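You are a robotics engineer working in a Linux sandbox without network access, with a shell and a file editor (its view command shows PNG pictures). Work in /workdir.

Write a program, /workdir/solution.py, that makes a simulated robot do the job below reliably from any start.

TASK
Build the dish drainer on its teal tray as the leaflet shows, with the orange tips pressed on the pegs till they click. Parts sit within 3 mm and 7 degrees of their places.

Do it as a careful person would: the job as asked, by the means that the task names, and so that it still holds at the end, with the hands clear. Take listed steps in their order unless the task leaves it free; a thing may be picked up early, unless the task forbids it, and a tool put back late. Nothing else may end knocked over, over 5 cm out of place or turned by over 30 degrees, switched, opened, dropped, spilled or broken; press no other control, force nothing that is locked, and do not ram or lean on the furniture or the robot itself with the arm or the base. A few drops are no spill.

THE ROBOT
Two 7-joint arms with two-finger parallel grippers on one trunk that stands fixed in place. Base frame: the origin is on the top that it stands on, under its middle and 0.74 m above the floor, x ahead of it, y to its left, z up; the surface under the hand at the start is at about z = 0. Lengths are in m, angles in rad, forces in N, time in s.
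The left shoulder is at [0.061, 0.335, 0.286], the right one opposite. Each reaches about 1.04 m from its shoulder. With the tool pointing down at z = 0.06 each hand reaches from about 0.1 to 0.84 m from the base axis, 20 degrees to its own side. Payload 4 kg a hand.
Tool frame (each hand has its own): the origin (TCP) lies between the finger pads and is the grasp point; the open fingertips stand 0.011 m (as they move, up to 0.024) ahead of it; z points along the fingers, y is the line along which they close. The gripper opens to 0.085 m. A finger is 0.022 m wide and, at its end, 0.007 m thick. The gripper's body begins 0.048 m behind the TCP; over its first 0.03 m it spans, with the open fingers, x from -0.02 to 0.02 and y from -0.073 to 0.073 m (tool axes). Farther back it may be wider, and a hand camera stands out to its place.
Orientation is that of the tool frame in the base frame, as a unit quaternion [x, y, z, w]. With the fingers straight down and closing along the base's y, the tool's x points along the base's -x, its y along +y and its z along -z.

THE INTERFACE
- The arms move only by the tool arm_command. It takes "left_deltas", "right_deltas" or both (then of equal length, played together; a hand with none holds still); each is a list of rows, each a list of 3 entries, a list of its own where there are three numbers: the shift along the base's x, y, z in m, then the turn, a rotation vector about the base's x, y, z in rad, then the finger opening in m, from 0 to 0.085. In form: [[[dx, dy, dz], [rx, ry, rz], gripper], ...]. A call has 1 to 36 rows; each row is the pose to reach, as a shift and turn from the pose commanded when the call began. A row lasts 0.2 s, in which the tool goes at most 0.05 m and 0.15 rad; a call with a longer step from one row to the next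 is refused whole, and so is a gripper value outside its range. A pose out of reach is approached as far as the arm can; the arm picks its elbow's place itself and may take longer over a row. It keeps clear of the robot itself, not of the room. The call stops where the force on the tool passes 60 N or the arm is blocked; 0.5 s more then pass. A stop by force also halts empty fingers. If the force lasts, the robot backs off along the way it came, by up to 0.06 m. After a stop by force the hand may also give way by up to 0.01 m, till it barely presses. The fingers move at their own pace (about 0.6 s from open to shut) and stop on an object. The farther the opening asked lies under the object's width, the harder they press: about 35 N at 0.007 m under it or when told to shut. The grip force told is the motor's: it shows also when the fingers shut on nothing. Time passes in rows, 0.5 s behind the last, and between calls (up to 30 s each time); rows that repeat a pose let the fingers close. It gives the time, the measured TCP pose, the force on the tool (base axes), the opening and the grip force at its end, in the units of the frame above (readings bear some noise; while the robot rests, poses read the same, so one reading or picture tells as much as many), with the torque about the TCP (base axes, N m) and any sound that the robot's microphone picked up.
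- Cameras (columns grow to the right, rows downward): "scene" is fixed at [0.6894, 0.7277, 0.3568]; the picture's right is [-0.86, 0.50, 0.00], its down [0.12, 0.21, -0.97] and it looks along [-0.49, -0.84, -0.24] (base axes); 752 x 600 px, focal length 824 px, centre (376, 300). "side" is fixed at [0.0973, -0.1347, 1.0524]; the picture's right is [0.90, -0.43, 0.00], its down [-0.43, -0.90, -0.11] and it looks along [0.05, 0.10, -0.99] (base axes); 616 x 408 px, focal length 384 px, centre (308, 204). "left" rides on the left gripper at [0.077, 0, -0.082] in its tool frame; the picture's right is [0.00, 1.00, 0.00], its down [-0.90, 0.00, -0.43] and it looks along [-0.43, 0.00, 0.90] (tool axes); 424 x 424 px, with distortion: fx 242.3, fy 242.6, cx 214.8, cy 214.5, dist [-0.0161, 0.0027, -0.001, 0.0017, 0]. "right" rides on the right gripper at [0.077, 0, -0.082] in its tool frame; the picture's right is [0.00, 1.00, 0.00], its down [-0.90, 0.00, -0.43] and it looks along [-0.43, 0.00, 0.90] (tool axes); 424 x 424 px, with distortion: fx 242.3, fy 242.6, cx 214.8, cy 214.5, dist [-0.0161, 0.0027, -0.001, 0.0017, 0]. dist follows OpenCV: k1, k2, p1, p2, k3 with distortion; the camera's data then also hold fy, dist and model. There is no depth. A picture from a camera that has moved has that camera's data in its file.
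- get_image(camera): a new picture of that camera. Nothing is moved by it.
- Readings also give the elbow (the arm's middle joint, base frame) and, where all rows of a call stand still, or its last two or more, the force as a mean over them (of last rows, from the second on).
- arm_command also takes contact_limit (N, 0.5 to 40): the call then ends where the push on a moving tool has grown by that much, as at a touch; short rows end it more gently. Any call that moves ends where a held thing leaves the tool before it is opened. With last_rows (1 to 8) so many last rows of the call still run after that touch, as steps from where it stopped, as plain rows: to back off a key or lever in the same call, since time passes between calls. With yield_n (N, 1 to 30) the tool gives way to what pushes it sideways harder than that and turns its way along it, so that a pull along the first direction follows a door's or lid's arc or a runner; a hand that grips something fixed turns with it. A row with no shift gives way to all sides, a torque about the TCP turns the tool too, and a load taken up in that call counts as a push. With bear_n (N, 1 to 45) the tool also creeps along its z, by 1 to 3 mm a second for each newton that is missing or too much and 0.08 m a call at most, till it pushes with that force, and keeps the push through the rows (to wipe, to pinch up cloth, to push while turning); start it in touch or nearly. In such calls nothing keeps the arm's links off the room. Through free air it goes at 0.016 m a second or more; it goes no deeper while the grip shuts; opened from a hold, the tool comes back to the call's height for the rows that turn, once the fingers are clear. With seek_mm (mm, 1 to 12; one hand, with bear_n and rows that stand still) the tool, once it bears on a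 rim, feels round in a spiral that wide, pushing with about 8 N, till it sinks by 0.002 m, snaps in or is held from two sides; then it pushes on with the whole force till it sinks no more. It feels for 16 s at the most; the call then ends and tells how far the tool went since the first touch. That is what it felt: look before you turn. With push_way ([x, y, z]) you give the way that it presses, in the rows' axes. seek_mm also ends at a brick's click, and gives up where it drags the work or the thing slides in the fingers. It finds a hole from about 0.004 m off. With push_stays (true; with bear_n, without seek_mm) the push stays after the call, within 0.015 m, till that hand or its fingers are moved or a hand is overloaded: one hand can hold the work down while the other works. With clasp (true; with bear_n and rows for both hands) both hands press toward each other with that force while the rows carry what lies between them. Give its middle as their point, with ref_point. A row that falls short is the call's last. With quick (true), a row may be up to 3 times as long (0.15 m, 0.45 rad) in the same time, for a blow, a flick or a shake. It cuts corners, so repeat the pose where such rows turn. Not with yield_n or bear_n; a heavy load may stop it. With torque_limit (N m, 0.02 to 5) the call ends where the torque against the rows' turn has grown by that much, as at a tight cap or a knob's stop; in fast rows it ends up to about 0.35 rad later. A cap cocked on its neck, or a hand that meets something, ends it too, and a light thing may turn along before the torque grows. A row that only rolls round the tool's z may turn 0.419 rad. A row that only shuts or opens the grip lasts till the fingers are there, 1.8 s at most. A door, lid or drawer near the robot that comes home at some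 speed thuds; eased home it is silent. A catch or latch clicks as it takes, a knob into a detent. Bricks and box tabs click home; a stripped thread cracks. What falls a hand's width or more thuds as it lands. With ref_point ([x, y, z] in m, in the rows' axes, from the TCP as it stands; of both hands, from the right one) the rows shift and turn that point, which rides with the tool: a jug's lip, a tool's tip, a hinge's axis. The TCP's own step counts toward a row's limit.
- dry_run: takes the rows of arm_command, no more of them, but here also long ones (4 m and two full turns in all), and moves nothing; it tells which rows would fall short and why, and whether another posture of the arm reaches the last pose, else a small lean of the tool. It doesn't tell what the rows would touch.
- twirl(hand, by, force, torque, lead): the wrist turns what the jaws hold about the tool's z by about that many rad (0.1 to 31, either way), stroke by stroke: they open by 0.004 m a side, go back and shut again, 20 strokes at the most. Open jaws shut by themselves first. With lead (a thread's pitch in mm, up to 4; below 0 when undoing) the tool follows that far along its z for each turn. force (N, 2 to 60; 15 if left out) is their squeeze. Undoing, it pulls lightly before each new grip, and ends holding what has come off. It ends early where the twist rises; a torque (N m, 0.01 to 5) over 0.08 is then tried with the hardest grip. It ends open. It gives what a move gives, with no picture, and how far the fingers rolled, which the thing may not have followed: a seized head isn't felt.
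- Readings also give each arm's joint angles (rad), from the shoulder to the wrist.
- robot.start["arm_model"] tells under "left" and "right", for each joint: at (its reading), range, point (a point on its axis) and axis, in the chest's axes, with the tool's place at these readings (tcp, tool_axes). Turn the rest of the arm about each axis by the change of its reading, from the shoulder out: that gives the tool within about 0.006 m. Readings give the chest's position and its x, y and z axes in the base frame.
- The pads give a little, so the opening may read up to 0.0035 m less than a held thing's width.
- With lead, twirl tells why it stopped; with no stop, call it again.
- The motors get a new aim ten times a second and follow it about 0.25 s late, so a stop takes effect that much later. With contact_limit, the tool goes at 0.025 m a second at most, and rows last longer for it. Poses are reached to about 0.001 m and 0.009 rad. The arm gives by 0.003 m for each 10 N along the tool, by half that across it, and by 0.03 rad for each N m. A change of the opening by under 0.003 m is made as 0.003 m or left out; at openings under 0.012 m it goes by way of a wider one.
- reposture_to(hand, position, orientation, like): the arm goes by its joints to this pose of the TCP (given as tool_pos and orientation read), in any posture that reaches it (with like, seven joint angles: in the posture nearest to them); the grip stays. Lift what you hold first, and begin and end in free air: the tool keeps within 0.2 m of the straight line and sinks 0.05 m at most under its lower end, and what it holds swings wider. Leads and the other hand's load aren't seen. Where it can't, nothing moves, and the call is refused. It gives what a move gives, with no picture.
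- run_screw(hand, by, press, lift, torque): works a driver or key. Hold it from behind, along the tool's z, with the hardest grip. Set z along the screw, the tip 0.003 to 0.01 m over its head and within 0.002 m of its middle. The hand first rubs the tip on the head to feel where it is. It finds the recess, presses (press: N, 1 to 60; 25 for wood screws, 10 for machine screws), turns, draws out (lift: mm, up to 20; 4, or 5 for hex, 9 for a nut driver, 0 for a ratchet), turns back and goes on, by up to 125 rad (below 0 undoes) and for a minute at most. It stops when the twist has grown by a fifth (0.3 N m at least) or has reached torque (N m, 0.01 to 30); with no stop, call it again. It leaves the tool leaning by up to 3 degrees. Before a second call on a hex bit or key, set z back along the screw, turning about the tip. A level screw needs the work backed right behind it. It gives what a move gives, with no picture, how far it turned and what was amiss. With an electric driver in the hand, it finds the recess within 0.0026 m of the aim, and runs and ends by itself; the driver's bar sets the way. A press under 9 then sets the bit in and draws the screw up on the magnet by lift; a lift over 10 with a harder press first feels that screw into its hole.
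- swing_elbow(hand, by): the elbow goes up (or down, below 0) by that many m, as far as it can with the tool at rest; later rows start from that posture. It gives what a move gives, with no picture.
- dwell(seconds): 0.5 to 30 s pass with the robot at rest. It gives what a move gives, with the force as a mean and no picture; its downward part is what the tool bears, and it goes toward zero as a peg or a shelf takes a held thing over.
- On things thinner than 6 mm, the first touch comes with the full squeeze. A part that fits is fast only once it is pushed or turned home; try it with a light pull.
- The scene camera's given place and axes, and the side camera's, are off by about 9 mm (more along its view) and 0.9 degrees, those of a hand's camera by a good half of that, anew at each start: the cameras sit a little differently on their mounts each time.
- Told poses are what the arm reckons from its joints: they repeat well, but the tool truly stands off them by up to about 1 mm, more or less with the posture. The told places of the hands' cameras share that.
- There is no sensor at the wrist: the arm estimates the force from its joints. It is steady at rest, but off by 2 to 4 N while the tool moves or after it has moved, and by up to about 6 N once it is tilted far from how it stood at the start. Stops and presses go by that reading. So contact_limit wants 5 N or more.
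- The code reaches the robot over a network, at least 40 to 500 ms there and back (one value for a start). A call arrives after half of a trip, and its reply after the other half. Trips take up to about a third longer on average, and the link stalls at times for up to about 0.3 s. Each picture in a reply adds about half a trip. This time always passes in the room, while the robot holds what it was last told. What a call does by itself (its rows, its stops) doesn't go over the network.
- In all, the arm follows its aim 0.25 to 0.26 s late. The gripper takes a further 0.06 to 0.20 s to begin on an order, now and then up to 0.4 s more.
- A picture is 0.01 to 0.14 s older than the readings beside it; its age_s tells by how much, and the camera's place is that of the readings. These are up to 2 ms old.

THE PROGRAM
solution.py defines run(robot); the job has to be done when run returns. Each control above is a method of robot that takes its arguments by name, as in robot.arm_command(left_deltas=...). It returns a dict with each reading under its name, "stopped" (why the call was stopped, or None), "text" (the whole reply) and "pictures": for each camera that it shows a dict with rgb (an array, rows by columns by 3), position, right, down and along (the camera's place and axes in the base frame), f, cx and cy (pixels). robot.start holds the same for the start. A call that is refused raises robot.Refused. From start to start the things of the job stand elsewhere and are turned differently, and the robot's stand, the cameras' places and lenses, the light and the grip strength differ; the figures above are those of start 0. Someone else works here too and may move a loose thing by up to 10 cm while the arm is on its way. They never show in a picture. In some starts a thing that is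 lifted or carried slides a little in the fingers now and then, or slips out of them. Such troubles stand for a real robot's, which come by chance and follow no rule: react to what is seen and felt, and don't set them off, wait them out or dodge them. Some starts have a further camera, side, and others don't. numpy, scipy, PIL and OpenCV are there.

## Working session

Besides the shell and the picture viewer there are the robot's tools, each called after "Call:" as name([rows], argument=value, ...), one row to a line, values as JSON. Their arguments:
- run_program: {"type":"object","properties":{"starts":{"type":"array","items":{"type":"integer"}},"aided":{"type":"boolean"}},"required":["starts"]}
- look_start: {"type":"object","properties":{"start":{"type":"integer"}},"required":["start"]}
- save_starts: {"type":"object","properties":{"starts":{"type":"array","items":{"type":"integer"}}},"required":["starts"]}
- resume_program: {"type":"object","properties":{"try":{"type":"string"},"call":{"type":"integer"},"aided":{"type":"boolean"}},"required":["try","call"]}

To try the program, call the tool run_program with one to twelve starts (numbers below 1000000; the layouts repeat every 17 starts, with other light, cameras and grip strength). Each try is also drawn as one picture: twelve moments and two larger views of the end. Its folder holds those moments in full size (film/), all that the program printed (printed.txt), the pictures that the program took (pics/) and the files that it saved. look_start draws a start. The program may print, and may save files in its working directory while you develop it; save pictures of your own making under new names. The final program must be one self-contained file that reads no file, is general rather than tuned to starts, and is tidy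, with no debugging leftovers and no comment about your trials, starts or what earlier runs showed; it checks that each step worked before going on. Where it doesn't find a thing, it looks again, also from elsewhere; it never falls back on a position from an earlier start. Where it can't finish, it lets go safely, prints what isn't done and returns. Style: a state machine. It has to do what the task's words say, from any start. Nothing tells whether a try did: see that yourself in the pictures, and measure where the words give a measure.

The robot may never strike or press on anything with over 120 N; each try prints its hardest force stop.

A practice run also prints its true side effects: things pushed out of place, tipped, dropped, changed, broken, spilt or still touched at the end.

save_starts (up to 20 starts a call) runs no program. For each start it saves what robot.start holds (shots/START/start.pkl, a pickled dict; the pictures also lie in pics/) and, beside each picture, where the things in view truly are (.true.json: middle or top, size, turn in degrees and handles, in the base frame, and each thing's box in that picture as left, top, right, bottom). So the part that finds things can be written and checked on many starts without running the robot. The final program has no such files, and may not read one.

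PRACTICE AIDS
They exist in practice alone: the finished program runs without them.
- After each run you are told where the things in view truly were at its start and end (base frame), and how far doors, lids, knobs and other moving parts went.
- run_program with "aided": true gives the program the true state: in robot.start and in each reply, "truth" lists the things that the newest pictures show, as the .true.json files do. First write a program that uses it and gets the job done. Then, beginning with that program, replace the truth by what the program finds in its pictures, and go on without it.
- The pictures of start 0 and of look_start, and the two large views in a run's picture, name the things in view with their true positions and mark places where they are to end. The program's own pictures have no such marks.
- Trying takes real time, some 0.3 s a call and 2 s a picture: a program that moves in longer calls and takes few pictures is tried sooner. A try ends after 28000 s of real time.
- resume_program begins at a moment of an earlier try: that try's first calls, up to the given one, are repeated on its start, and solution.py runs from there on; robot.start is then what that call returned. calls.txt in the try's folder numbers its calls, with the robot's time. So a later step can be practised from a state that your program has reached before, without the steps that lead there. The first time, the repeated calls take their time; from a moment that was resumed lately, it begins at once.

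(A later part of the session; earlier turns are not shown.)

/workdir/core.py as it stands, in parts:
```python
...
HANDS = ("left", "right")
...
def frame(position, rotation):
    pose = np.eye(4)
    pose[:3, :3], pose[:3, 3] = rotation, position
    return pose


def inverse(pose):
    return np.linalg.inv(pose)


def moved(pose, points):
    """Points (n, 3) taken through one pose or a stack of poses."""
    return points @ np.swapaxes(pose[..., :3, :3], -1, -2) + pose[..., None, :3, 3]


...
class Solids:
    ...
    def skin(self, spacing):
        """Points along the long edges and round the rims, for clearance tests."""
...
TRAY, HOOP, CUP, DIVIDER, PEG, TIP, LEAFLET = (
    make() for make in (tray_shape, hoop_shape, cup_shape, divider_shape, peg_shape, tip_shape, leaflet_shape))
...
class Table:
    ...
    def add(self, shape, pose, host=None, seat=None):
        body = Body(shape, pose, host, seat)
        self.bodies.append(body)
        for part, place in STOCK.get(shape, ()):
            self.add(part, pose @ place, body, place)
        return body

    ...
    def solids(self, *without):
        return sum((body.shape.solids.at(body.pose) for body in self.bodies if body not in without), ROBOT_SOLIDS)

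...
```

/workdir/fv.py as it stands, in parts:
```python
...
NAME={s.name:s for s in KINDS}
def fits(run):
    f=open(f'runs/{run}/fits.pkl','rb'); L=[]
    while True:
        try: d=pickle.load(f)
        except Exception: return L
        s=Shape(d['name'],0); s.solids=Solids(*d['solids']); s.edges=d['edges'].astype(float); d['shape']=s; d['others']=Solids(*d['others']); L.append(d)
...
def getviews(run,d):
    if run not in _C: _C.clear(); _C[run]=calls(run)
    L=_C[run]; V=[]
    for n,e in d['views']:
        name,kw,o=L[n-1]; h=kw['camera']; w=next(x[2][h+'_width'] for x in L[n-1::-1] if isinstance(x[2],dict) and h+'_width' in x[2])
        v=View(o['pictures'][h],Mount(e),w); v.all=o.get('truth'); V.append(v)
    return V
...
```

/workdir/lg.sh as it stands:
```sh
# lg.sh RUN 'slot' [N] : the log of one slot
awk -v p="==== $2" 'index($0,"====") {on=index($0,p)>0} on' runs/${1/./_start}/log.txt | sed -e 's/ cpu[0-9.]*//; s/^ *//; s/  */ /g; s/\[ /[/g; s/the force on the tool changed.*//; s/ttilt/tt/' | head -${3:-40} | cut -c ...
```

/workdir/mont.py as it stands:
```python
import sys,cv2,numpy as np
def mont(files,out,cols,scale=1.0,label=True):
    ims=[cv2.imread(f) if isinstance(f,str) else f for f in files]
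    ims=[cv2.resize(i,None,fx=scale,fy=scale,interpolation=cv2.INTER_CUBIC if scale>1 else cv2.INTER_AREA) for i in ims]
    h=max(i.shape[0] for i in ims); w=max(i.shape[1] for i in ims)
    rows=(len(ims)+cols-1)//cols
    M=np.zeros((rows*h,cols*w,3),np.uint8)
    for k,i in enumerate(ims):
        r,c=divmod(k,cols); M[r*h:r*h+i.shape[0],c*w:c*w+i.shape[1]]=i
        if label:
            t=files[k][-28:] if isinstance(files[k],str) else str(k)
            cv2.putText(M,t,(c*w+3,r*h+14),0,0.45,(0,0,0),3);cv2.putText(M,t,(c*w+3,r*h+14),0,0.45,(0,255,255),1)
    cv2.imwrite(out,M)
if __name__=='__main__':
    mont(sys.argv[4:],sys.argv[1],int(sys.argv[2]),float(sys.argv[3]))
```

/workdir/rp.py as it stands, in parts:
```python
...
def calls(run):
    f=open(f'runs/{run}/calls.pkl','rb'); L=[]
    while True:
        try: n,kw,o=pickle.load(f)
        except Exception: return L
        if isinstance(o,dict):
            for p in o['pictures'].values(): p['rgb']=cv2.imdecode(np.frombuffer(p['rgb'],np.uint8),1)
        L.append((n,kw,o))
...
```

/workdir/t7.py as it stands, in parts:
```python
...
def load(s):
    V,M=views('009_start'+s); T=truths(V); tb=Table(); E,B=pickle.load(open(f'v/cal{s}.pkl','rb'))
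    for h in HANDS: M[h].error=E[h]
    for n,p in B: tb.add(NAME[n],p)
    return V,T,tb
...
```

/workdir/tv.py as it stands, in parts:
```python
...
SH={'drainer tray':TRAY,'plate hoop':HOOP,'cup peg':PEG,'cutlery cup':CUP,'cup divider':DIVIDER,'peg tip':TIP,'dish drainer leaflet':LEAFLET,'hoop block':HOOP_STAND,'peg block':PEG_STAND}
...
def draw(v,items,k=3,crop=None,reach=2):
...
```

```bash
cd /workdir; cat fv.py fv2.py rp.py ed.py; cat replay.py
```

```text
# fv.py RUN n[:name] ... : overlays of the fits made at these calls
from rp import *
NAME={s.name:s for s in KINDS}
def fits(run):
    f=open(f'runs/{run}/fits.pkl','rb'); L=[]
    while True:
        try: d=pickle.load(f)
        except Exception: return L
        s=Shape(d['name'],0); s.solids=Solids(*d['solids']); s.edges=d['edges'].astype(float); d['shape']=s; d['others']=Solids(*d['others']); L.append(d)
_C={}
def getviews(run,d):
    if run not in _C: _C.clear(); _C[run]=calls(run)
    L=_C[run]; V=[]
    for n,e in d['views']:
        name,kw,o=L[n-1]; h=kw['camera']; w=next(x[2][h+'_width'] for x in L[n-1::-1] if isinstance(x[2],dict) and h+'_width' in x[2])
        v=View(o['pictures'][h],Mount(e),w); v.all=o.get('truth'); V.append(v)
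    return V
if __name__=='__main__':
    run=sys.argv[1]; F=fits(run); ims=[]
    for a in sys.argv[2:]:
        n=int(a.split(':')[0]); D=[d for d in F if d['n']==n][::-1]
        if ':' in a: D.sort(key=lambda d:not d['name'].startswith(a.split(':')[1]))
        v=getviews(run,D[0])[0]; seen=set(); items=[]
        for d in D:
            if d['name'] not in seen: items.append((d['shape'],d['result'],d['others'])); seen.add(d['name'])
        ims.append(draw(v,items,k=4,crop=800))
    mont(ims,'v/m1.png',2 if len(ims)<5 else 3,1 if len(ims)<5 else 0.7)
# fv2.py RUN:n[:name] ... overlays from several runs
from fv import *
ims=[]; crop=800
for a in sys.argv[1:]:
    if a.isdigit(): crop=int(a); continue
    p=a.split(':'); run=p[0] if '_' in p[0] else p[0].replace('.','_start').zfill(0); n=int(p[1])
    D=[d for d in fits(run) if d['n']==n][::-1]
    if len(p)>2: D.sort(key=lambda d:not d['name'].startswith(p[2]))
    v=getviews(run,D[0])[0]; seen=set(); items=[]
    for d in D:
        if d['name'] not in seen: items.append((d['shape'],d['result'],d['others'])); seen.add(d['name'])
    ims.append(draw(v,items,k=4,crop=crop) if crop else draw(v,items,k=2))
mont(ims,'v/m1.png',2 if len(ims)<5 else 3,0.9 if len(ims)<5 else 0.7)
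from tv import *
import sys
def calls(run):
    f=open(f'runs/{run}/calls.pkl','rb'); L=[]
    while True:
        try: n,kw,o=pickle.load(f)
        except Exception: return L
        if isinstance(o,dict):
            for p in o['pictures'].values(): p['rgb']=cv2.imdecode(np.frombuffer(p['rgb'],np.uint8),1)
        L.append((n,kw,o))
def views(run,M=None):
    M=M or {h:Mount() for h in HANDS}; V=[]; w={h:0.085 for h in HANDS}
    for i,(n,kw,o) in enumerate(calls(run)):
        if not isinstance(o,dict): continue
        for h in HANDS: w[h]=o.get(h+'_width',w[h])
        if n=='get_image':
            h=kw['camera']; v=View(o['pictures'][h],M[h],w[h]); v.h=h; v.rgb=o['pictures'][h]['rgb']; v.i=i
            v.truth=[(SH[t['name']],foot(t),t) for t in o.get('truth') or [] if t['name'] in SH]; v.all=o.get('truth'); V.append(v)
    return V,M
def sub(fn,a,b):
    fn='/workdir/src/'+fn if '.py' in fn and '/' not in fn and fn[1]=='_' else fn
    s=open(fn).read(); assert s.count(a)==1,(fn,a,s.count(a)); open(fn,'w').write(s.replace(a,b))
# replay.py RUN LAST : runs solution.py on recorded replies up to call LAST, in /tmp/rp
import sys,os,shutil
from rp import calls
run,last=sys.argv[1],int(sys.argv[2]); L=calls(run)
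class Stop(BaseException): pass
class Fake:
    class Refused(Exception): pass
    start=L[0][2]; i=1
    def __getattr__(s,name):
        def f(**kw):
            if s.i>=min(last,len(L)): raise Stop
            n,k,o=L[s.i]; s.i+=1
            if n!=name: print('DIVERGED at',s.i,n,name); raise Stop
            if isinstance(o,str): raise s.Refused(o)
            return o
        return f
import solution
shutil.rmtree('runs/rp',ignore_errors=True); os.makedirs('runs/rp'); os.chdir('runs/rp')
try: solution.run(Fake())
except Stop: pass
```

```bash
cd /workdir; cat tv.py; cat > slips.py <<'E'
from rp import *
import glob,os
for d in sorted(glob.glob('runs/0*')):
    r=os.path.basename(d)
    if not os.path.exists(d+'/calls.pkl'): continue
    f=open(d+'/calls.pkl','rb'); i=0; out=[]; held=0; w={h:0.085 for h in HANDS}
    while True:
        try: n,kw,o=pickle.load(f)
        except Exception: break
        i+=1
        if isinstance(o,dict) and ('left the tool' in str(o.get('stopped')) ):
            h=next(h for h in HANDS if h+'_deltas' in kw)
            out.append(f"#{i} t{o['clock']:.0f} {h} w{w[h]*1000:.0f} at {np.round(np.array(o[h+'_tool_pos'])*1000)} rows{len(kw[h+'_deltas'])} {o.get('heard')}")
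        if isinstance(o,dict):
            for h in HANDS: w[h]=o.get(h+'_width',w[h])
    print(r,i,out)
E
python slips.py
```

```text
from core import *
import pickle,glob,time
from mont import mont
np.set_printoptions(suppress=True,precision=2,linewidth=200)
SH={'drainer tray':TRAY,'plate hoop':HOOP,'cup peg':PEG,'cutlery cup':CUP,'cup divider':DIVIDER,'peg tip':TIP,'dish drainer leaflet':LEAFLET,'hoop block':HOOP_STAND,'peg block':PEG_STAND}
def foot(t): return shift(t['centre'][0],t['centre'][1],t['foot_top_z'][0])@turn('z',t['yaw']*DEG)
def loadv(f,mounts):
    d=pickle.load(open(f,'rb')); p=d['pic']
    h=min(HANDS,key=lambda h:np.linalg.norm(d['T'][h][:3,3]-p['position']))
    v=View(p,mounts[h],d['o'][h+'_width']); v.h=h; v.truth=[(SH[t['name']],foot(t),t) for t in d['truth'] or [] if t['name'] in SH]; v.name=f
    return v
def others(v,me): return sum((s.solids.at(p).grown(MM) for s,p,t in v.truth if t is not me),Solids())
def draw(v,items,k=3,crop=None,reach=2):
    im=cv2.resize(np.clip(v.sharp*130,0,255).astype(np.uint8)[...,::-1],None,fx=k,fy=k,interpolation=cv2.INTER_CUBIC).copy()
    allp=[]
    for shape,pose,oth in items:
        t=trace(v,shape,pose,oth)
        if not len(t.points): continue
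        px=v.project(pose,t.points); q,c=measure(t,pose,reach); allp.append(px)
        for a,b,w in zip(px,q,c):
            A=tuple(np.round(((a+0.5)*k-0.5)*16).astype(int)); B=tuple(np.round(((b+0.5)*k-0.5)*16).astype(int))
            if w>0.3: cv2.line(im,A,B,(0,0,255),1,cv2.LINE_AA,4)
            cv2.circle(im,A,16,(0,255,0) if w>0.3 else (255,0,255),-1,cv2.LINE_AA,4)
    if crop and allp:
        c=(allp[0].min(0)+allp[0].max(0))/2*k; x,y=np.clip(c-crop/2,0,424*k-crop).astype(int); im=im[y:y+crop,x:x+crop]
    return im
def show(d): return np.r_[d[:3]/MM,d[3:6]/DEG,d[6:]*100]
009_start1 42 []
009_start11 41 []
009_start12 43 []
009_start13 41 []
009_start14 42 []
009_start15 42 []
009_start2 41 []
009_start4 42 []
009_start5 42 []
009_start7 43 []
009_start8 41 []
009_start9 42 []
010_start0 323 ['#157 t292 left w12 at [307. 119. 158.] rows11 None', '#197 t370 left w13 at [315.  86. 195.] rows8 None']
010_start3 304 ['#304 t578 left w13 at [241. 559. 350.] rows20 thud']
011_start0 98 []
011_start3 109 []
011_start4 129 []
011_start6 200 []
012_start0 312 []
012_start1 203 []
012_start2 205 ['#205 t462 left w54 at [239. 561. 350.] rows20 thud']
012_start3 122 []
012_start4 281 []
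012_start6 355 []
013_start0 601 ['#272 t533 right w12 at [ 304. -101.  265.] rows20 thud']
013_start1 331 []
013_start2 390 ['#128 t287 left w54 at [223.  -8. 172.] rows11 None']
013_start3 381 ['#136 t300 left w54 at [332. -94. 212.] rows15 thud']
013_start4 375 []
013_start5 313 []
013_start6 309 []
013_start7 531 ['#133 t306 left w54 at [ 132. -192.  213.] rows13 thud']
```

```bash
cd /workdir; cat > slides.py <<'E'
# true offset of the held part in the tool's frame, at each picture while holding
from rp import *
import glob,os
for d in sorted(glob.glob('runs/01[0-3]*')):
    r=os.path.basename(d)
    f=open(d+'/calls.pkl','rb'); i=0; out=[]; last={}; w={h:0.085 for h in HANDS}; T={}; ask={h:0.085 for h in HANDS}; ref=None; lifts=0; prev=None
    while True:
        try: n,kw,o=pickle.load(f)
        except Exception: break
        i+=1
        if not isinstance(o,dict): continue
        for h in HANDS:
            if h+'_width' in o:
                w[h]=o[h+'_width']; T[h]=frame(o[h+'_tool_pos'],Rotation.from_quat(o[h+'_orientation']).as_matrix())
            if h+'_deltas' in kw: ask[h]=kw[h+'_deltas'][-1][2]
        H=[h for h in HANDS if w[h]-ask[h]>0.005]
        if 'left the tool' in str(o.get('stopped')): out.append(f'SLIP#{i} lift{lifts}')
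        if not H: ref=None
        elif ref is None: ref=0; lifts+=1
        if H and n=='get_image' and o.get('truth'):
            h=H[0]; C=[t for t in o['truth'] if t['name'] in SH and SH[t['name']] in (HOOP,CUP,DIVIDER,PEG,TIP)]
            if not C: continue
            t=min(C,key=lambda t:np.linalg.norm(moved(T[h],np.array([[0,0,0.02]]))[0]-t['centre']))
            loc=moved(inverse(T[h]),np.array([t['centre']]))[0]*1000
            if isinstance(ref,int):
                ref=loc
                if prev is not None:
                    P=[p for p in prev if p['name']==t['name']]
                    if P: ref=min((moved(inverse(prevT[h]),np.array([p['centre']]))[0]*1000 for p in P),key=lambda x:np.linalg.norm(x-loc))
            if np.linalg.norm(loc-ref)>3.5: out.append(f"#{i} lift{lifts} {t['name']} {(loc-ref).round()} tilt{t['tilt']}"); ref=loc
        if n=='get_image' and not H: prev=o.get('truth'); prevT=dict(T)
    print(r,i,'lifts',lifts,out[:7])
E
python slides.py
```

```text
010_start0 323 lifts 3 ['#53 lift1 plate hoop [  1.  -2. -62.] tilt2', '#66 lift1 plate hoop [-0. -3. -1.] tilt1', '#156 lift1 plate hoop [-1. -2.  3.] tilt2', 'SLIP#157 lift1', '#190 lift2 plate hoop [  2.  -2. -61.] tilt1', 'SLIP#197 lift2', '#214 lift3 plate hoop [  1.  -1. -61.] tilt1']
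010_start3 304 lifts 2 ['#52 lift1 plate hoop [ -2.   2. -61.] tilt1', '#85 lift1 plate hoop [-1. -3. -1.] tilt0', '#173 lift2 plate hoop [ -0.   1. -62.] tilt5', '#214 lift2 plate hoop [ 1.  3. -0.] tilt1', 'SLIP#304 lift2']
011_start0 98 lifts 3 ['#53 lift1 plate hoop [  1.  -1. -60.] tilt0', '#74 lift2 plate hoop [  1.   1. -60.] tilt1', '#93 lift3 plate hoop [  1.   0. -61.] tilt0']
011_start3 109 lifts 4 ['#53 lift1 plate hoop [  2.  -2. -60.] tilt0', '#70 lift2 plate hoop [ -0.  -1. -60.] tilt2', '#87 lift3 plate hoop [  1.  -1. -60.] tilt0', '#104 lift4 plate hoop [  0.   2. -60.] tilt4']
011_start4 129 lifts 4 ['#71 lift1 plate hoop [ -1.  -1. -59.] tilt1', '#91 lift2 plate hoop [  2.   0. -61.] tilt0', '#110 lift3 plate hoop [ -0.  -1. -61.] tilt1', '#128 lift4 plate hoop [  0.   0. -61.] tilt1']
011_start6 200 lifts 7 ['#51 lift1 plate hoop [  1.  -2. -60.] tilt1', '#69 lift2 plate hoop [  0.  -2. -59.] tilt0', '#89 lift3 plate hoop [ -1.  -0. -61.] tilt1', '#106 lift4 plate hoop [ -1.   0. -61.] tilt1', '#141 lift5 cup peg [  1.   0. -59.] tilt1', '#158 lift6 cup peg [  1.   1. -59.] tilt0', '#175 lift7 cup peg [ -1.   1. -62.] tilt0']
012_start0 312 lifts 9 ['#110 lift4 plate hoop [-5. -0.  4.] tilt8']
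012_start1 203 lifts 5 []
012_start2 205 lifts 5 ['#183 lift5 cutlery cup [ 0. -1.  4.] tilt0', '#202 lift5 cutlery cup [-2. -1. 11.] tilt5', 'SLIP#205 lift5']
012_start3 122 lifts 1 ['#112 lift1 plate hoop [ 1.  4. -1.] tilt1']
012_start4 281 lifts 8 []
012_start6 355 lifts 11 []
013_start0 601 lifts 13 ['#81 lift2 plate hoop [-1. -3. -1.] tilt0', '#174 lift6 cup divider [10. -1. -4.] tilt19', '#191 lift6 cup divider [10. -1. -7.] tilt18', '#206 lift6 cup divider [  7.  -1. -14.] tilt19', 'SLIP#272 lift9', '#322 lift10 cup peg [ 0. -2. -3.] tilt13', '#338 lift10 cup peg [-0. -0. -4.] tilt8']
013_start1 331 lifts 12 ['#226 lift8 cup peg [-3. -0. -3.] tilt8', '#295 lift11 peg tip [ 1. -0. -4.] tilt0']
013_start2 390 lifts 13 ['SLIP#128 lift5', '#171 lift7 cup divider [-0. -1.  4.] tilt1']
013_start3 381 lifts 9 ['SLIP#136 lift5', '#248 lift7 cup peg [-4. -2.  1.] tilt15', '#298 lift8 cup peg [ 6.  0. -6.] tilt21', '#302 lift8 cup peg [ 2. -0. -6.] tilt22', '#312 lift8 cup peg [ 0.  0. -6.] tilt12']
013_start4 375 lifts 11 ['#263 lift8 cup peg [-1. -0. -3.] tilt11']
013_start5 313 lifts 12 ['#257 lift10 peg tip [-0. -0. -5.] tilt1']
013_start6 309 lifts 12 ['#145 lift5 cutlery cup [-5. -1. -4.] tilt12', '#253 lift10 peg tip [-0.  1. -5.] tilt1', '#274 lift11 peg tip [ 0.  1. -4.] tilt1', '#298 lift12 peg tip [-1.  0. -6.] tilt2']
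013_start7 531 lifts 13 ['#81 lift2 plate hoop [ 0. -6. -2.] tilt5', 'SLIP#133 lift5', '#199 lift7 cup divider [ 4. -3. -1.] tilt6', '#212 lift7 cup divider [ 5.  1. -1.] tilt12', '#235 lift7 cup divider [ 3. -1. -2.] tilt2', '#246 lift7 cup divider [ 8.  0. -5.] tilt13', '#263 lift7 cup divider [ 5.  0. -8.] tilt14']
```

```bash
cd /workdir; cat > t13.py <<'E'
from rp import *
for r,a,b in (('013_start2',125,130),('013_start3',131,138),('013_start7',128,135),('013_start0',268,273)):
    L=calls(r); print(r)
    for i in range(a-1,b):
        n,kw,o=L[i]
        h=next((h for h in HANDS if h+'_deltas' in kw),None)
        if h: print(' ',i+1,len(kw[h+'_deltas']),o['clock'],np.round(np.array(o[h+'_tool_pos'])*1000),'ask',round(kw[h+'_deltas'][-1][2],3),'w',o[h+'_width'],'ff',o[h+'_finger_force'],o[h+'_force'],(o['stopped'] or '')[:150],o.get('heard'))
        else: print(' ',i+1,n,[(t['name'],np.round(np.array(t['centre'])*1000),t['tilt']) for t in o.get('truth') or [] if t['name']=='cutlery cup'])
E
python t13.py
```

```text
013_start2
  125 4 281.5 [ 242. -115.  101.] ask 0.044 w 0.054 ff 33.5 [1.0, -0.9, -1.3]  None
  126 10 284.2 [222.  -8. 212.] ask 0.044 w 0.054 ff 32.5 [-0.5, -2.4, -2.5]  None
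  127 get_image [('cutlery cup', array([224.,  -8., 180.]), 0)]
  128 11 287.2 [223.  -8. 172.] ask 0.044 w 0.0435 ff 0.0 [0.7, -2.1, -1.3] stopped in row 5 (left hand): the held thing left the tool; the commanded pose is now the measured one None
  129 2 288.3 [223.  -8. 172.] ask 0.044 w 0.0441 ff 0.0 [0.2, -1.7, -1.4]  None
  130 2 289.4 [223.  -8. 172.] ask 0.044 w 0.0441 ff 0.1 [0.3, -1.6, -1.5]  None
013_start3
  131 2 289.1 [166.  -1. 158.] ask 0.068 w 0.0681 ff 0.0 [-1.8, 1.7, -0.1]  None
  132 10 293.6 [166.  -1.  71.] ask 0.068 w 0.0681 ff 0.0 [0.1, 1.9, -0.5]  None
  133 get_image [('cutlery cup', array([166.,  -2.,  39.]), 0)]
  134 2 295.6 [166.  -1.  71.] ask 0.044 w 0.0541 ff 25.8 [-0.2, 2.1, -0.5]  None
  135 4 297.2 [166.  -1. 101.] ask 0.044 w 0.0541 ff 26.6 [-1.9, 0.5, 0.0]  None
  136 15 300.3 [332. -94. 212.] ask 0.044 w 0.0439 ff 0.1 [-2.4, 1.3, -0.6] stopped in row 12 (left hand): the held thing left the tool; the commanded pose is now the measured one thud
  137 2 301.5 [332. -94. 212.] ask 0.044 w 0.0439 ff 0.0 [-1.8, 1.8, -0.5]  None
  138 2 302.7 [332. -94. 212.] ask 0.044 w 0.0439 ff 0.1 [-1.9, 1.6, -0.7]  None
013_start7
  128 2 296.1 [ 122. -205.  158.] ask 0.068 w 0.0678 ff 0.1 [-0.2, -1.8, 2.0]  None
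  129 10 300.6 [ 122. -204.   71.] ask 0.068 w 0.0678 ff 0.1 [-0.4, -0.9, -0.1]  None
  130 get_image [('cutlery cup', array([ 123., -205.,   39.]), 0)]
  131 2 302.8 [ 122. -204.   72.] ask 0.044 w 0.0541 ff 34.2 [-1.4, -0.4, 1.1]  None
  132 4 304.3 [ 122. -204.  101.] ask 0.044 w 0.0541 ff 34.4 [-2.2, -0.7, 1.6]  None
  133 13 306.0 [ 132. -192.  213.] ask 0.044 w 0.0442 ff 0.0 [-1.5, -1.1, -0.7] stopped in row 5 (left hand): the held thing left the tool; the commanded pose is now the measured one thud
  134 2 307.2 [ 132. -192.  213.] ask 0.044 w 0.0442 ff 0.1 [-1.5, -0.2, -0.2]  None
  135 2 308.4 [ 132. -192.  213.] ask 0.044 w 0.0442 ff 0.0 [-1.5, -0.5, -0.3]  None
013_start0
  268 8 525.2 [ 208. -309.  101.] ask 0.026 w 0.0255 ff 0.0 [2.1, 1.2, -0.5]  None
  269 get_image [('cutlery cup', array([364., -81.,  53.]), 0)]
  270 2 526.8 [ 208. -309.  101.] ask 0.002 w 0.012 ff 32.4 [2.3, 1.3, -0.1]  None
  271 4 528.1 [ 208. -308.  131.] ask 0.002 w 0.012 ff 32.3 [0.8, 1.3, -2.3]  None
  272 20 532.6 [ 304. -101.  265.] ask 0.002 w 0.0012 ff 0.0 [-0.6, -0.9, -1.0] stopped in row 20 (right hand): the held thing left the tool; the commanded pose is now the measured one thud
  273 2 533.6 [ 304. -101.  265.] ask 0.002 w 0.0012 ff 0.2 [-0.4, -1.1, -0.7]  None
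```

```bash
cd /workdir; bash lg.sh 013.6 "cutlery cup" 30 170; echo; bash lg.sh 012.0 "hoop 4" 22 170; ls shots | head -30; ls shots/0 shots/0/pics
```

```text
choose -> APPROACH #121 t263 ==== cutlery cup right lean 30 cost 1.8 at [177. -289. -0.] tilt 0.3
#125 cup ok q0.78 s136 d[1. 0.7 0.8] r0.5 tilt 0.4 err [1.3 0.8 0.7] tt 0
approach -> GRASP #125 t274 
#128 cup ok q0.70 s133 d[-0.7 -0. 0.5] r0.1 tilt 0.4 err [0.6 0.8 1.2] tt 0
grasp -> CARRY #130 t284 
#132 tray ok q0.76 s135 d[-1.2 0. -1. ] r0.4 tilt 0.0 err [-0.4 0.1 -2.2] tt 0
#132 cup ok q0.75(0.75/0.75) s133 d[0.8 0.4 -0.5] r0.3 tilt 0.6 err [0.1 -0.2 0.7] tt 1
carry -> ALIGN #132 t288 misfit [-0.9 -1.7 127. ] lean 0.5 w54.0
#134 tray ok q0.71 s111 d[-1.1 -0.8 0.5] r0.1 tilt 0.1 err [-1.5 -0.6 -1.7] tt 0
#134 cup ok q0.74(0.74/0.74) s133 d[0.8 0.3 -0.3] r0.3 tilt 0.2 err [0.6 0.4 0.8] tt 0
#136 tray ok q0.70 s108 d[-0.5 -0.3 0.2] r0.1 tilt 0.1 err [-2. -1. -1.5] tt 0
#136 cup ok q0.74(0.74/0.74) s133 d[0.9 0.3 -0.3] r0.3 tilt 0.2 err [0.4 -0. 1.3] tt 0
#138 tray ok q0.71 s109 d[0. 0.1 0.1] r0.1 tilt 0.1 err [-2. -0.8 -1.4] tt 0
#138 cup ok q0.73(0.73/0.74) s133 d[0.7 0.5 -0.4] r0.3 tilt 0.2 err [0.5 0.6 1. ] tt 0
align -> INSERT #138 t297 misfit [-0.3 0.5 16.5] lean 0.1 w54.0
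#139 play {'contact_limit': 7} off [0.3 0.4 15. ] F[-0.9, -1.5, 1.0] w54.0 stopped in row 6 (right hand): 
#140 play {'bear_n': 10, 'seek_mm': 4, 'push_way': [0, 0, -1]} off [-1.6 2.9 -5.2] F[0.4, -1.9, 4.6] w54.0 SHORT [0.506, 1.073, -0.609, 1.117, 0.286, 1.574, -0.557] 
insert -> PRESS #140 t316 misfit [-0.3 0.5 16.5] lean 0.1 w54.0 left 7.9
#141 play {'bear_n': 12, 'push_way': [0, 0, -1]} off [1. 0.4 -1.2] F[1.9, -2.8, 10.9] w54.0 
#143 play {'bear_n': 25, 'push_way': [0, 0, -1]} off [0.1 0. -4.5] F[-0.1, -4.8, 20.5] w54.0 
#144 play {} off [0. -0.1 -6. ] F[1.1, -2.7, 8.3] w54.0 SHORT [0.51, 1.08, -0.602, 1.121, 0.288, 1.562, -0.55] 
#145 tray ok q0.69 s109 d[-1.3 1.6 0.3] r0.1 tilt 0.0 err [-2.2 -1.2 -1.1] tt 0
#145 cup NO q0.33 s113 d[-0.2 0.1 0.2] r2.2 tilt 2.1 err [2.8 -0.2 -6.2] tt 12
press RAISED Blocked() line raise Blocked
left 1.5
#146 play {} off [-3. 0.1 -5.9] F[-2.2, 0.4, -1.0] w54.0 SHORT [0.524, 0.935, -0.618, 1.002, 0.215, 1.803, -0.553] 
recover -> CARRY #146 t324 
#148 tray ok q0.83 s84 d[2.9 2.2 -0.1] r0.1 tilt 0.1 err [0.7 1. -1.2] tt 0
#148 cup ok q0.68(0.58/0.68) s144 d[-8.7 -4.5 6.3] r10.9 tilt 11.5 err [0.1 0.8 1.2] tt 11
carry -> ALIGN #148 t326 misfit [-0. 14.2 133.5] lean 11.4 w54.0

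choose -> APPROACH #101 t209 ==== hoop 4 left lean 16 cost 2.6 at [233. 318. 8.] tilt 0.2
#103 hoop stand ok q0.64 s218 d[-0.5 -0.1 0.1] r0.1 tilt 0.2 err [-0.8 -1.1 0.1] tt 0
#103 hoop ok q0.86 s102 d[0.2 0.3 -0.3] r0.3 tilt 0.1 err [-0.6 -0.1 0. ] tt 0
approach -> GRASP #103 t213 
#106 hoop ok q0.85 s114 d[0.3 -0.3 0.2] r0.3 tilt 0.3 err [-0.5 -0.3 0.2] tt 0
grasp -> CARRY #108 t220 
#110 tray ok q0.62 s250 d[0.2 0.5 -0.6] r0.2 tilt 0.2 err [-2. -1.1 -1.4] tt 0
#110 hoop ok q0.67 s131 d[-12.8 -1.2 -2.5] r8.6 tilt 8.6 err [-1.1 -0.2 0.4] tt 8
carry -> ALIGN #110 t224 misfit [0.1 12.6 124. ] lean 8.5 w12.9
#112 tray ok q0.63 s264 d[-0.4 -0.1 0.4] r0.1 tilt 0.2 err [-2.4 -1.2 -0.9] tt 0
#112 hoop ok q0.71 s131 d[0.2 0.2 1.3] r0.7 tilt 0.4 err [-0.7 -0.7 1.4] tt 0
#114 tray ok q0.62 s250 d[0. 0.3 0.2] r0.1 tilt 0.2 err [-2.4 -0.9 -0.8] tt 0
#114 hoop ok q0.71 s130 d[0.2 0.2 0.3] r0.1 tilt 0.5 err [-1.3 -0. 1.7] tt 0
#116 tray ok q0.63 s256 d[0.1 0. -0.1] r0.0 tilt 0.1 err [-2.3 -0.9 -0.9] tt 0
#116 hoop ok q0.71 s130 d[0.3 0.1 0.6] r0.2 tilt 0.2 err [-1. 0.6 2.1] tt 1
align -> INSERT #116 t232 misfit [0.1 0.3 20.7] lean 0.1 w12.9
#117 play {'contact_limit': 7} off [0.8 -0.4 4.6] F[0.8, 0.0, -1.5] w12.9 stopped in row 10 (left hand): 
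#118 tray ok q0.62 s233 d[-0.1 -0.1 0.1] r0.1 tilt 0.1 err [-2.4 -1. -0.8] tt 0
#118 hoop ok q0.67 s112 d[0.1 0.4 0.4] r1.0 tilt 0.8 err [-1.3 0.2 -0.1] tt 1
insert -> RELEASE #118 t235 misfit [0.4 -0.1 0.4] lean 0.8 w12.9 left 2.5
release -> CHECK #120 t238 
#121 tray ok q0.65 s245 d[0.1 0.2 -0.1] r0.1 tilt 0.1 err [-2.4 -0.8 -0.9] tt 0
0
1
10
101
102
103
104
105
106
107
108
109
11
110
111
112
113
114
115
116
117
118
119
12
120
13
14
15
16
2
shots/0:
pics
start.pkl

shots/0/pics:
000_left.json
000_left.png
000_left.true.json
000_right.json
000_right.png
000_right.true.json
000_scene.json
000_scene.png
000_scene.true.json
000_side.json
000_side.png
000_side.true.json
```

```bash
cd /workdir; cat mont.py; python - <<'E'
import cv2,json,numpy as np
from mont import mont
ims=[cv2.imread(f'shots/{s}/pics/000_scene.png') for s in (101,102,103,104,105,106,107,108,109)]
mont(ims,'v/m1.png',3,0.6)
for s in list(range(0,17)):
    j=json.load(open(f'shots/{s}/pics/000_scene.json')); print(s,np.round(j['position'],2),np.round(j['along'],2),round(j['f']),end=' | ')
E
```

```text
import sys,cv2,numpy as np
def mont(files,out,cols,scale=1.0,label=True):
    ims=[cv2.imread(f) if isinstance(f,str) else f for f in files]
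    ims=[cv2.resize(i,None,fx=scale,fy=scale,interpolation=cv2.INTER_CUBIC if scale>1 else cv2.INTER_AREA) for i in ims]
    h=max(i.shape[0] for i in ims); w=max(i.shape[1] for i in ims)
    rows=(len(ims)+cols-1)//cols
    M=np.zeros((rows*h,cols*w,3),np.uint8)
    for k,i in enumerate(ims):
        r,c=divmod(k,cols); M[r*h:r*h+i.shape[0],c*w:c*w+i.shape[1]]=i
        if label:
            t=files[k][-28:] if isinstance(files[k],str) else str(k)
            cv2.putText(M,t,(c*w+3,r*h+14),0,0.45,(0,0,0),3);cv2.putText(M,t,(c*w+3,r*h+14),0,0.45,(0,255,255),1)
    cv2.imwrite(out,M)
if __name__=='__main__':
    mont(sys.argv[4:],sys.argv[1],int(sys.argv[2]),float(sys.argv[3]))
0 [0.69 0.73 0.36] [-0.49 -0.84 -0.24] 824 | 1 [0.56 0.75 0.53] [-0.36 -0.82 -0.44] 790 | 2 [ 0.06 -0.73  0.38] [ 0.18  0.94 -0.29] 795 | 3 [ 0.03 -0.98  0.34] [ 0.34  0.92 -0.19] 645 | 4 [0.26 1.17 0.63] [ 0.   -0.92 -0.4 ] 824 | 5 [0.1  0.95 0.32] [ 0.33 -0.92 -0.2 ] 824 | 6 [ 0.09 -0.71  0.43] [ 0.33  0.86 -0.4 ] 695 | 7 [0.5  0.72 0.55] [-0.35 -0.8  -0.49] 762 | 8 [0.41 0.99 0.43] [-0.3  -0.89 -0.34] 824 | 9 [ 0.34 -0.82  0.53] [-0.    0.9  -0.43] 780 | 10 [ 0.07 -0.79  0.45] [ 0.23  0.88 -0.41] 690 | 11 [0.16 0.81 0.5 ] [ 0.16 -0.89 -0.44] 780 | 12 [0.08 0.75 0.37] [ 0.32 -0.9  -0.29] 824 | 13 [-0.    0.92  0.41] [ 0.24 -0.91 -0.35] 794 | 14 [0.45 0.67 0.52] [-0.26 -0.86 -0.45] 801 | 15 [ 0.23 -0.84  0.45] [ 0.14  0.93 -0.35] 824 | 16 [ 0.57 -0.67  0.36] [-0.39  0.88 -0.29] 824 | 
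```

View /workdir/v/m1.png

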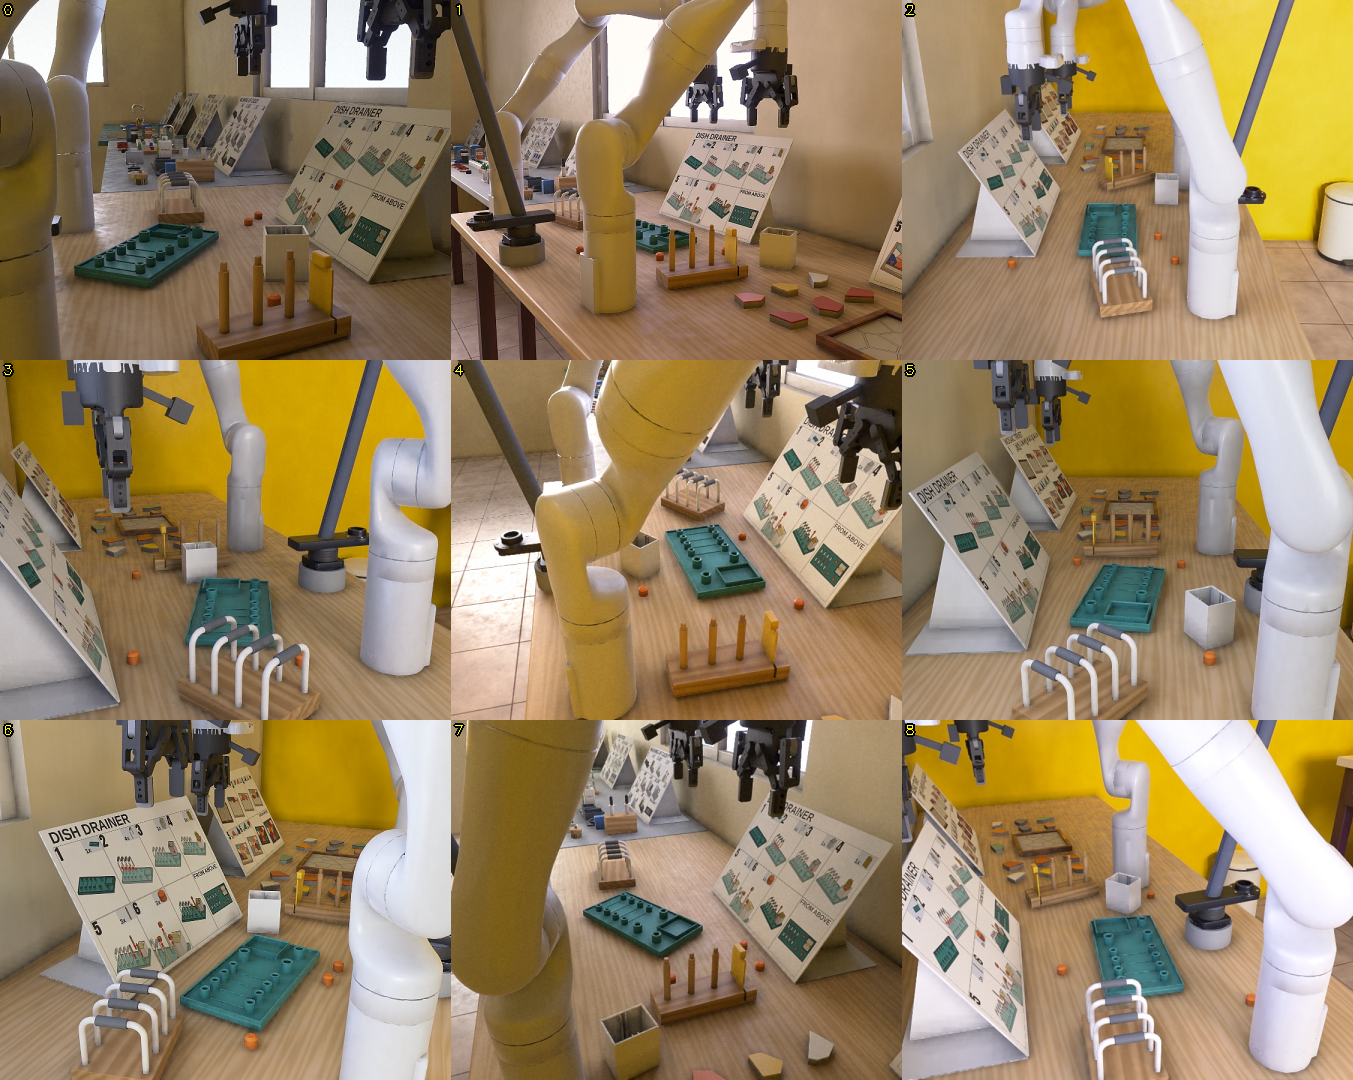

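```bash
cd /workdir; for r in 4 2 6 5; do grep -E "peg (ok|NO) q.*\(" runs/013_start$r/log.txt | head -7 | cut -c1-130| sed 's/  */ /g'; echo; done
```

```text
 #195 peg ok q0.64(0.64/0.61) s109 d[ 0.7 -0.2 0.7] r0.2 tilt 0.3 err [ 1.1 -1.9 0.7] ttilt 0
 #197 peg ok q0.62(0.62/0.60) s109 d[0.8 0.1 0.3] r0.1 tilt 0.1 err [ 0.6 -1.9 0. ] ttilt 0
 #199 peg ok q0.60(0.60/0.60) s100 d[0.6 0.4 0.1] r0.4 tilt 0.3 err [ 0.7 -1.2 0.7] ttilt 0
 #201 peg ok q0.60(0.60/0.60) s100 d[0.6 0.4 0.1] r0.3 tilt 0.2 err [ 0.8 -1.2 0.8] ttilt 0
 #203 peg ok q0.61(0.61/0.59) s102 d[0.8 0.4 0. ] r0.3 tilt 0.3 err [ 1. -1.2 -0.1] ttilt 1
 #217 peg ok q0.53(0.44/0.53) s112 d[ 0.9 -1.1 5.4] r12.0 tilt 4.6 err [ 5.1 -1.8 5. ] ttilt 1
 #219 peg ok q0.57(0.45/0.57) s112 d[ 0.4 -0.8 0.7] r0.9 tilt 0.7 err [ 5.7 -1.9 5.6] ttilt 3

 #186 peg ok q0.60(0.60/0.62) s111 d[-0.8 -1.3 0.7] r1.2 tilt 1.1 err [-0.9 -1.6 -1. ] ttilt 1
 #188 peg ok q0.63(0.63/0.64) s111 d[-0.6 -0.6 0.2] r0.6 tilt 0.3 err [-1.1 -1.4 -1.8] ttilt 0
 #190 peg ok q0.64(0.64/0.66) s111 d[-0.6 -0.7 0.3] r0.5 tilt 0.4 err [-1.2 -2.6 -1.1] ttilt 0
 #192 peg ok q0.65(0.65/0.65) s111 d[-0.7 -0.8 0.5] r0.5 tilt 0.4 err [-1.7 -1.4 -0.9] ttilt 1
 #210 peg ok q0.55(0.43/0.55) s103 d[-18.1 5.9 -22.2] r10.9 tilt 10.2 err [-11.5 3. -24.3] ttilt 1
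 #212 peg ok q0.59(0.45/0.59) s100 d[-4.4 0.4 -8.3] r4.6 tilt 0.4 err [-10.3 3.8 -34.5] ttilt 10
 #214 peg ok q0.52(0.44/0.52) s90 d[-1.7 -1. -3.9] r2.0 tilt 1.7 err [-12.6 2.9 -37.9] ttilt 10

 #190 peg ok q0.66(0.66/0.66) s104 d[ 0.8 -1.1 -0.2] r0.8 tilt 0.5 err [ 0.9 -0.5 0.4] ttilt 0
 #192 peg ok q0.68(0.68/0.68) s104 d[ 0.7 -0.8 0. ] r0.6 tilt 0.4 err [0.7 0.2 0.4] ttilt 0
 #194 peg ok q0.65(0.65/0.64) s104 d[ 0.8 -0.5 0.6] r0.5 tilt 0.4 err [0.2 0.3 0.9] ttilt 0
 #209 peg ok q0.64(0.64/0.66) s104 d[-0.8 0.1 0.2] r0.5 tilt 0.2 err [-0.5 0.2 -0.5] ttilt 1
 #211 peg ok q0.66(0.66/0.66) s104 d[-0.7 -0.2 0.1] r0.4 tilt 0.1 err [-0.9 0.2 -0.6] ttilt 0
 #213 peg ok q0.67(0.67/0.67) s104 d[-0.7 -0. 0.2] r0.4 tilt 0.4 err [-1. 0. -0.8] ttilt 0
 #227 peg ok q0.65(0.65/0.66) s108 d[-0.1 -1.3 -0.7] r0.4 tilt 0.2 err [-0. 0.3 0.8] ttilt 0

 #187 peg ok q0.64(0.64/0.67) s110 d[-0.2 -1.2 0.8] r0.7 tilt 0.7 err [ 0.6 -1.4 0.2] ttilt 0
 #189 peg ok q0.71(0.71/0.72) s111 d[-0.2 -0.7 1.3] r0.2 tilt 0.7 err [ 0. -1.9 1.2] ttilt 0
 #191 peg ok q0.71(0.71/0.72) s110 d[-0.1 -0.7 1.3] r0.3 tilt 0.5 err [ 0.9 -1.6 0.9] ttilt 1
 #193 peg ok q0.71(0.71/0.71) s110 d[-0.2 -0.8 1. ] r0.4 tilt 0.6 err [ 0. -1.7 0.8] ttilt 1
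 #207 peg ok q0.53(0.53/0.53) s113 d[-0.5 0.1 0.4] r0.1 tilt 0.4 err [ 0.2 -0.3 1.4] ttilt 1
 #209 peg ok q0.52(0.52/0.53) s104 d[-0.9 0.4 0.7] r0.9 tilt 0.8 err [ 0.5 -0.6 2. ] ttilt 0
 #211 peg ok q0.51(0.51/0.56) s91 d[ 1.9 -0.2 0.4] r1.9 tilt 3.0 err [ 0.4 -0.9 1.5] ttilt 1
```

```bash
cd /workdir; cat > fv3.py <<'E'
# fv3.py RUN:n:name:k ... k-th fit of that name at that call; raw beside overlay
from fv import *
ims=[]; crop=600; K=4
for a in sys.argv[1:]:
    if a.isdigit(): crop=int(a); continue
    p=a.split(':'); run=p[0].replace('.','_start'); n=int(p[1])
    D=[d for d in fits(run) if d['n']==n and d['name'].startswith(p[2])]
    d=D[int(p[3]) if len(p)>3 else 0]; v=getviews(run,d)[0]
    ims.append(draw(v,[(d['shape'],d['result'],d['others'])],k=K,crop=crop))
mont(ims,'v/m1.png',3 if len(ims)!=4 else 2,min(1,1500/3/crop))
E
python fv3.py 640 013.4:195:peg 013.4:217:peg 013.4:217:peg:1 013.2:210:peg 013.2:210:peg:1 013.5:207:peg
```

```text
(no output)
```

View /workdir/v/m1.png

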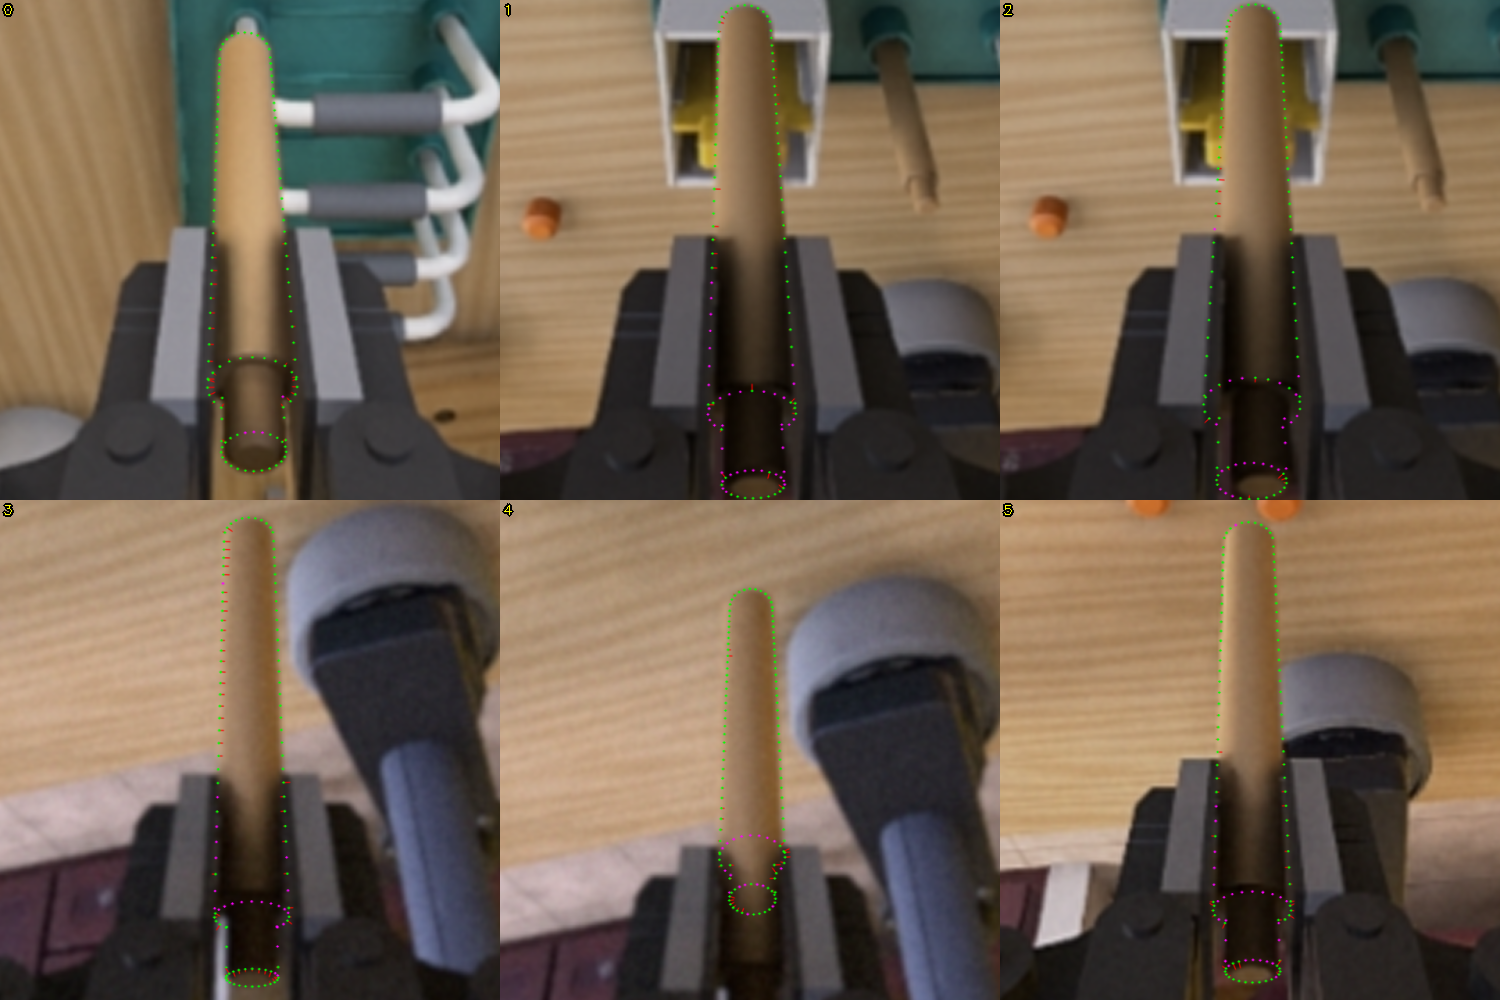

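```bash
cd /workdir; cat > mkhand.py <<'E'
# collects the in-hand pictures with a trusted pose
from fv import *
import glob,os
TN={v:k for k,v in SH.items()}
def mid(shape):
    p=shape.solids.skin(0.01); return (p.min(0)+p.max(0))/2
out=[]
for dd in sorted(glob.glob('runs/01[23]*')):
    r=os.path.basename(dd)
    if not os.path.exists(dd+'/fits.pkl'): continue
    F=[d for d in fits(r) if d['pivot'] is not None]; seen=set(); L=calls(r); hold=None
    for d in F:
        if d['n'] in seen: continue
        seen.add(d['n']); shape=NAME[d['name']]; n,e=d['views'][0]; name,kw,o=L[n-1]; h=kw['camera']
        w=next(x[2][h+'_width'] for x in L[n-1::-1] if isinstance(x[2],dict) and h+'_width' in x[2])
        C=[t for t in o.get('truth') or [] if t['name']==TN[shape]]
        if not C: continue
        m=moved(d['pose'],mid(shape)[None])[0]; t=min(C,key=lambda t:np.linalg.norm(m-t['centre']))
        pic=dict(o['pictures'][h]); pic['rgb']=cv2.imencode('.png',pic['rgb'])[1].tobytes()
        out.append(dict(run=r,n=n,name=d['name'],pic=pic,error=e,w=w,pose=d['pose'],result=d['result'],others=(d['others'].poses,d['others'].halves,d['others'].rounds),truth=t))
pickle.dump(out,open('hand.pkl','wb'))
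import collections; print(collections.Counter(d['name'] for d in out))
E
python mkhand.py; python - <<'E'
import pickle
d=pickle.load(open('/workdir/hand.pkl','rb')); print(d[5]['truth']); print([x['truth'] for x in d if x['name']=='divider'][3])
E
```

```text
Counter({'hoop': 205, 'peg': 191, 'tip': 131, 'divider': 75, 'cup': 58})
{'name': 'plate hoop', 'centre': [0.315, 0.086, 0.079], 'size': [0.013, 0.09, 0.091], 'yaw': -83.0, 'tilt': 1, 'foot_top_z': [0.034, 0.125]}
{'name': 'cup divider', 'centre': [0.276, 0.074, 0.188], 'size': [0.047, 0.012, 0.094], 'yaw': -98.0, 'tilt': 0, 'foot_top_z': [0.141, 0.235]}
```

```bash
cd /workdir; for r in 5 0 7 1; do grep -E "divider (ok|NO) q.*\(" runs/013_start$r/log.txt | head -4 | cut -c1-130| sed 's/  */ /g'; echo; done
```

```text
 #147 divider NO q0.36(0.33/0.36) s92 d[-0.1 -3.1 -1.4] r0.7 tilt 0.7 err [ 0.4 -2.7 -1.2] ttilt 1
 #150 divider NO q0.36(0.33/0.36) s92 d[-0.5 -3.8 -1.7] r1.0 tilt 1.0 err [ 0.5 -2.8 -1.2] ttilt 1
 #153 divider NO q0.36(0.33/0.36) s92 d[-0.1 -4. -1.8] r1.1 tilt 1.1 err [-0.2 -2.6 -1.2] ttilt 1
 #156 divider NO q0.36(0.34/0.36) s92 d[-0.2 -3.9 -1.7] r1.1 tilt 1.2 err [ 0.3 -2.7 -1.4] ttilt 1

 #157 divider ok q0.72(0.64/0.72) s77 d[ 1.3 -7. -1.9] r4.2 tilt 4.1 err [ 0.4 -6.3 -2.2] ttilt 1
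 #159 divider ok q0.69(0.69/0.75) s76 d[0. 0.4 0.2] r0.1 tilt 0.4 err [ 0.5 -5.5 -2.8] ttilt 3
 #161 divider ok q0.77(0.70/0.77) s80 d[0.3 3.3 0.7] r1.9 tilt 1.4 err [-0. -4.2 -2.2] ttilt 3
 #163 divider ok q0.77(0.69/0.77) s81 d[ 0.1 2.9 -0. ] r2.0 tilt 0.4 err [ 0.1 -4. -2. ] ttilt 1

 #184 divider ok q0.52(0.52/0.58) s71 d[-0.5 -3.2 -1.2] r1.8 tilt 1.9 err [-1.1 -3.9 -2.6] ttilt 1
 #186 divider ok q0.52(0.52/0.57) s71 d[-0.8 -4.2 -1.2] r2.4 tilt 1.0 err [-1.4 -4.1 -2.1] ttilt 1
 #188 divider ok q0.57(0.57/0.61) s72 d[-0.1 -2.6 -1.4] r1.3 tilt 1.1 err [-0.8 -3.4 -3. ] ttilt 1
 #190 divider ok q0.52(0.52/0.56) s72 d[-0.4 -2.9 -1.3] r1.5 tilt 0.3 err [-1.2 -3.7 -2.9] ttilt 0

 #151 divider ok q0.66(0.66/0.69) s97 d[ 0.2 0. -0.2] r0.1 tilt 0.2 err [-0.9 0.1 -0.2] ttilt 2
 #153 divider ok q0.67(0.67/0.69) s97 d[ 0.3 -0.1 0.1] r0.1 tilt 0.2 err [-1.1 -0.5 -0.4] ttilt 2
 #155 divider ok q0.64(0.64/0.67) s97 d[ 0.4 -0.4 -0.1] r0.1 tilt 0.2 err [-0.6 -0.2 -0.7] ttilt 2
```

```bash
cd /workdir; python fv3.py 700 013.5:147:div 013.0:157:div 013.0:157:div:1 013.7:184:div 013.7:184:div:1 013.1:153:div
```

```text
(no output)
```

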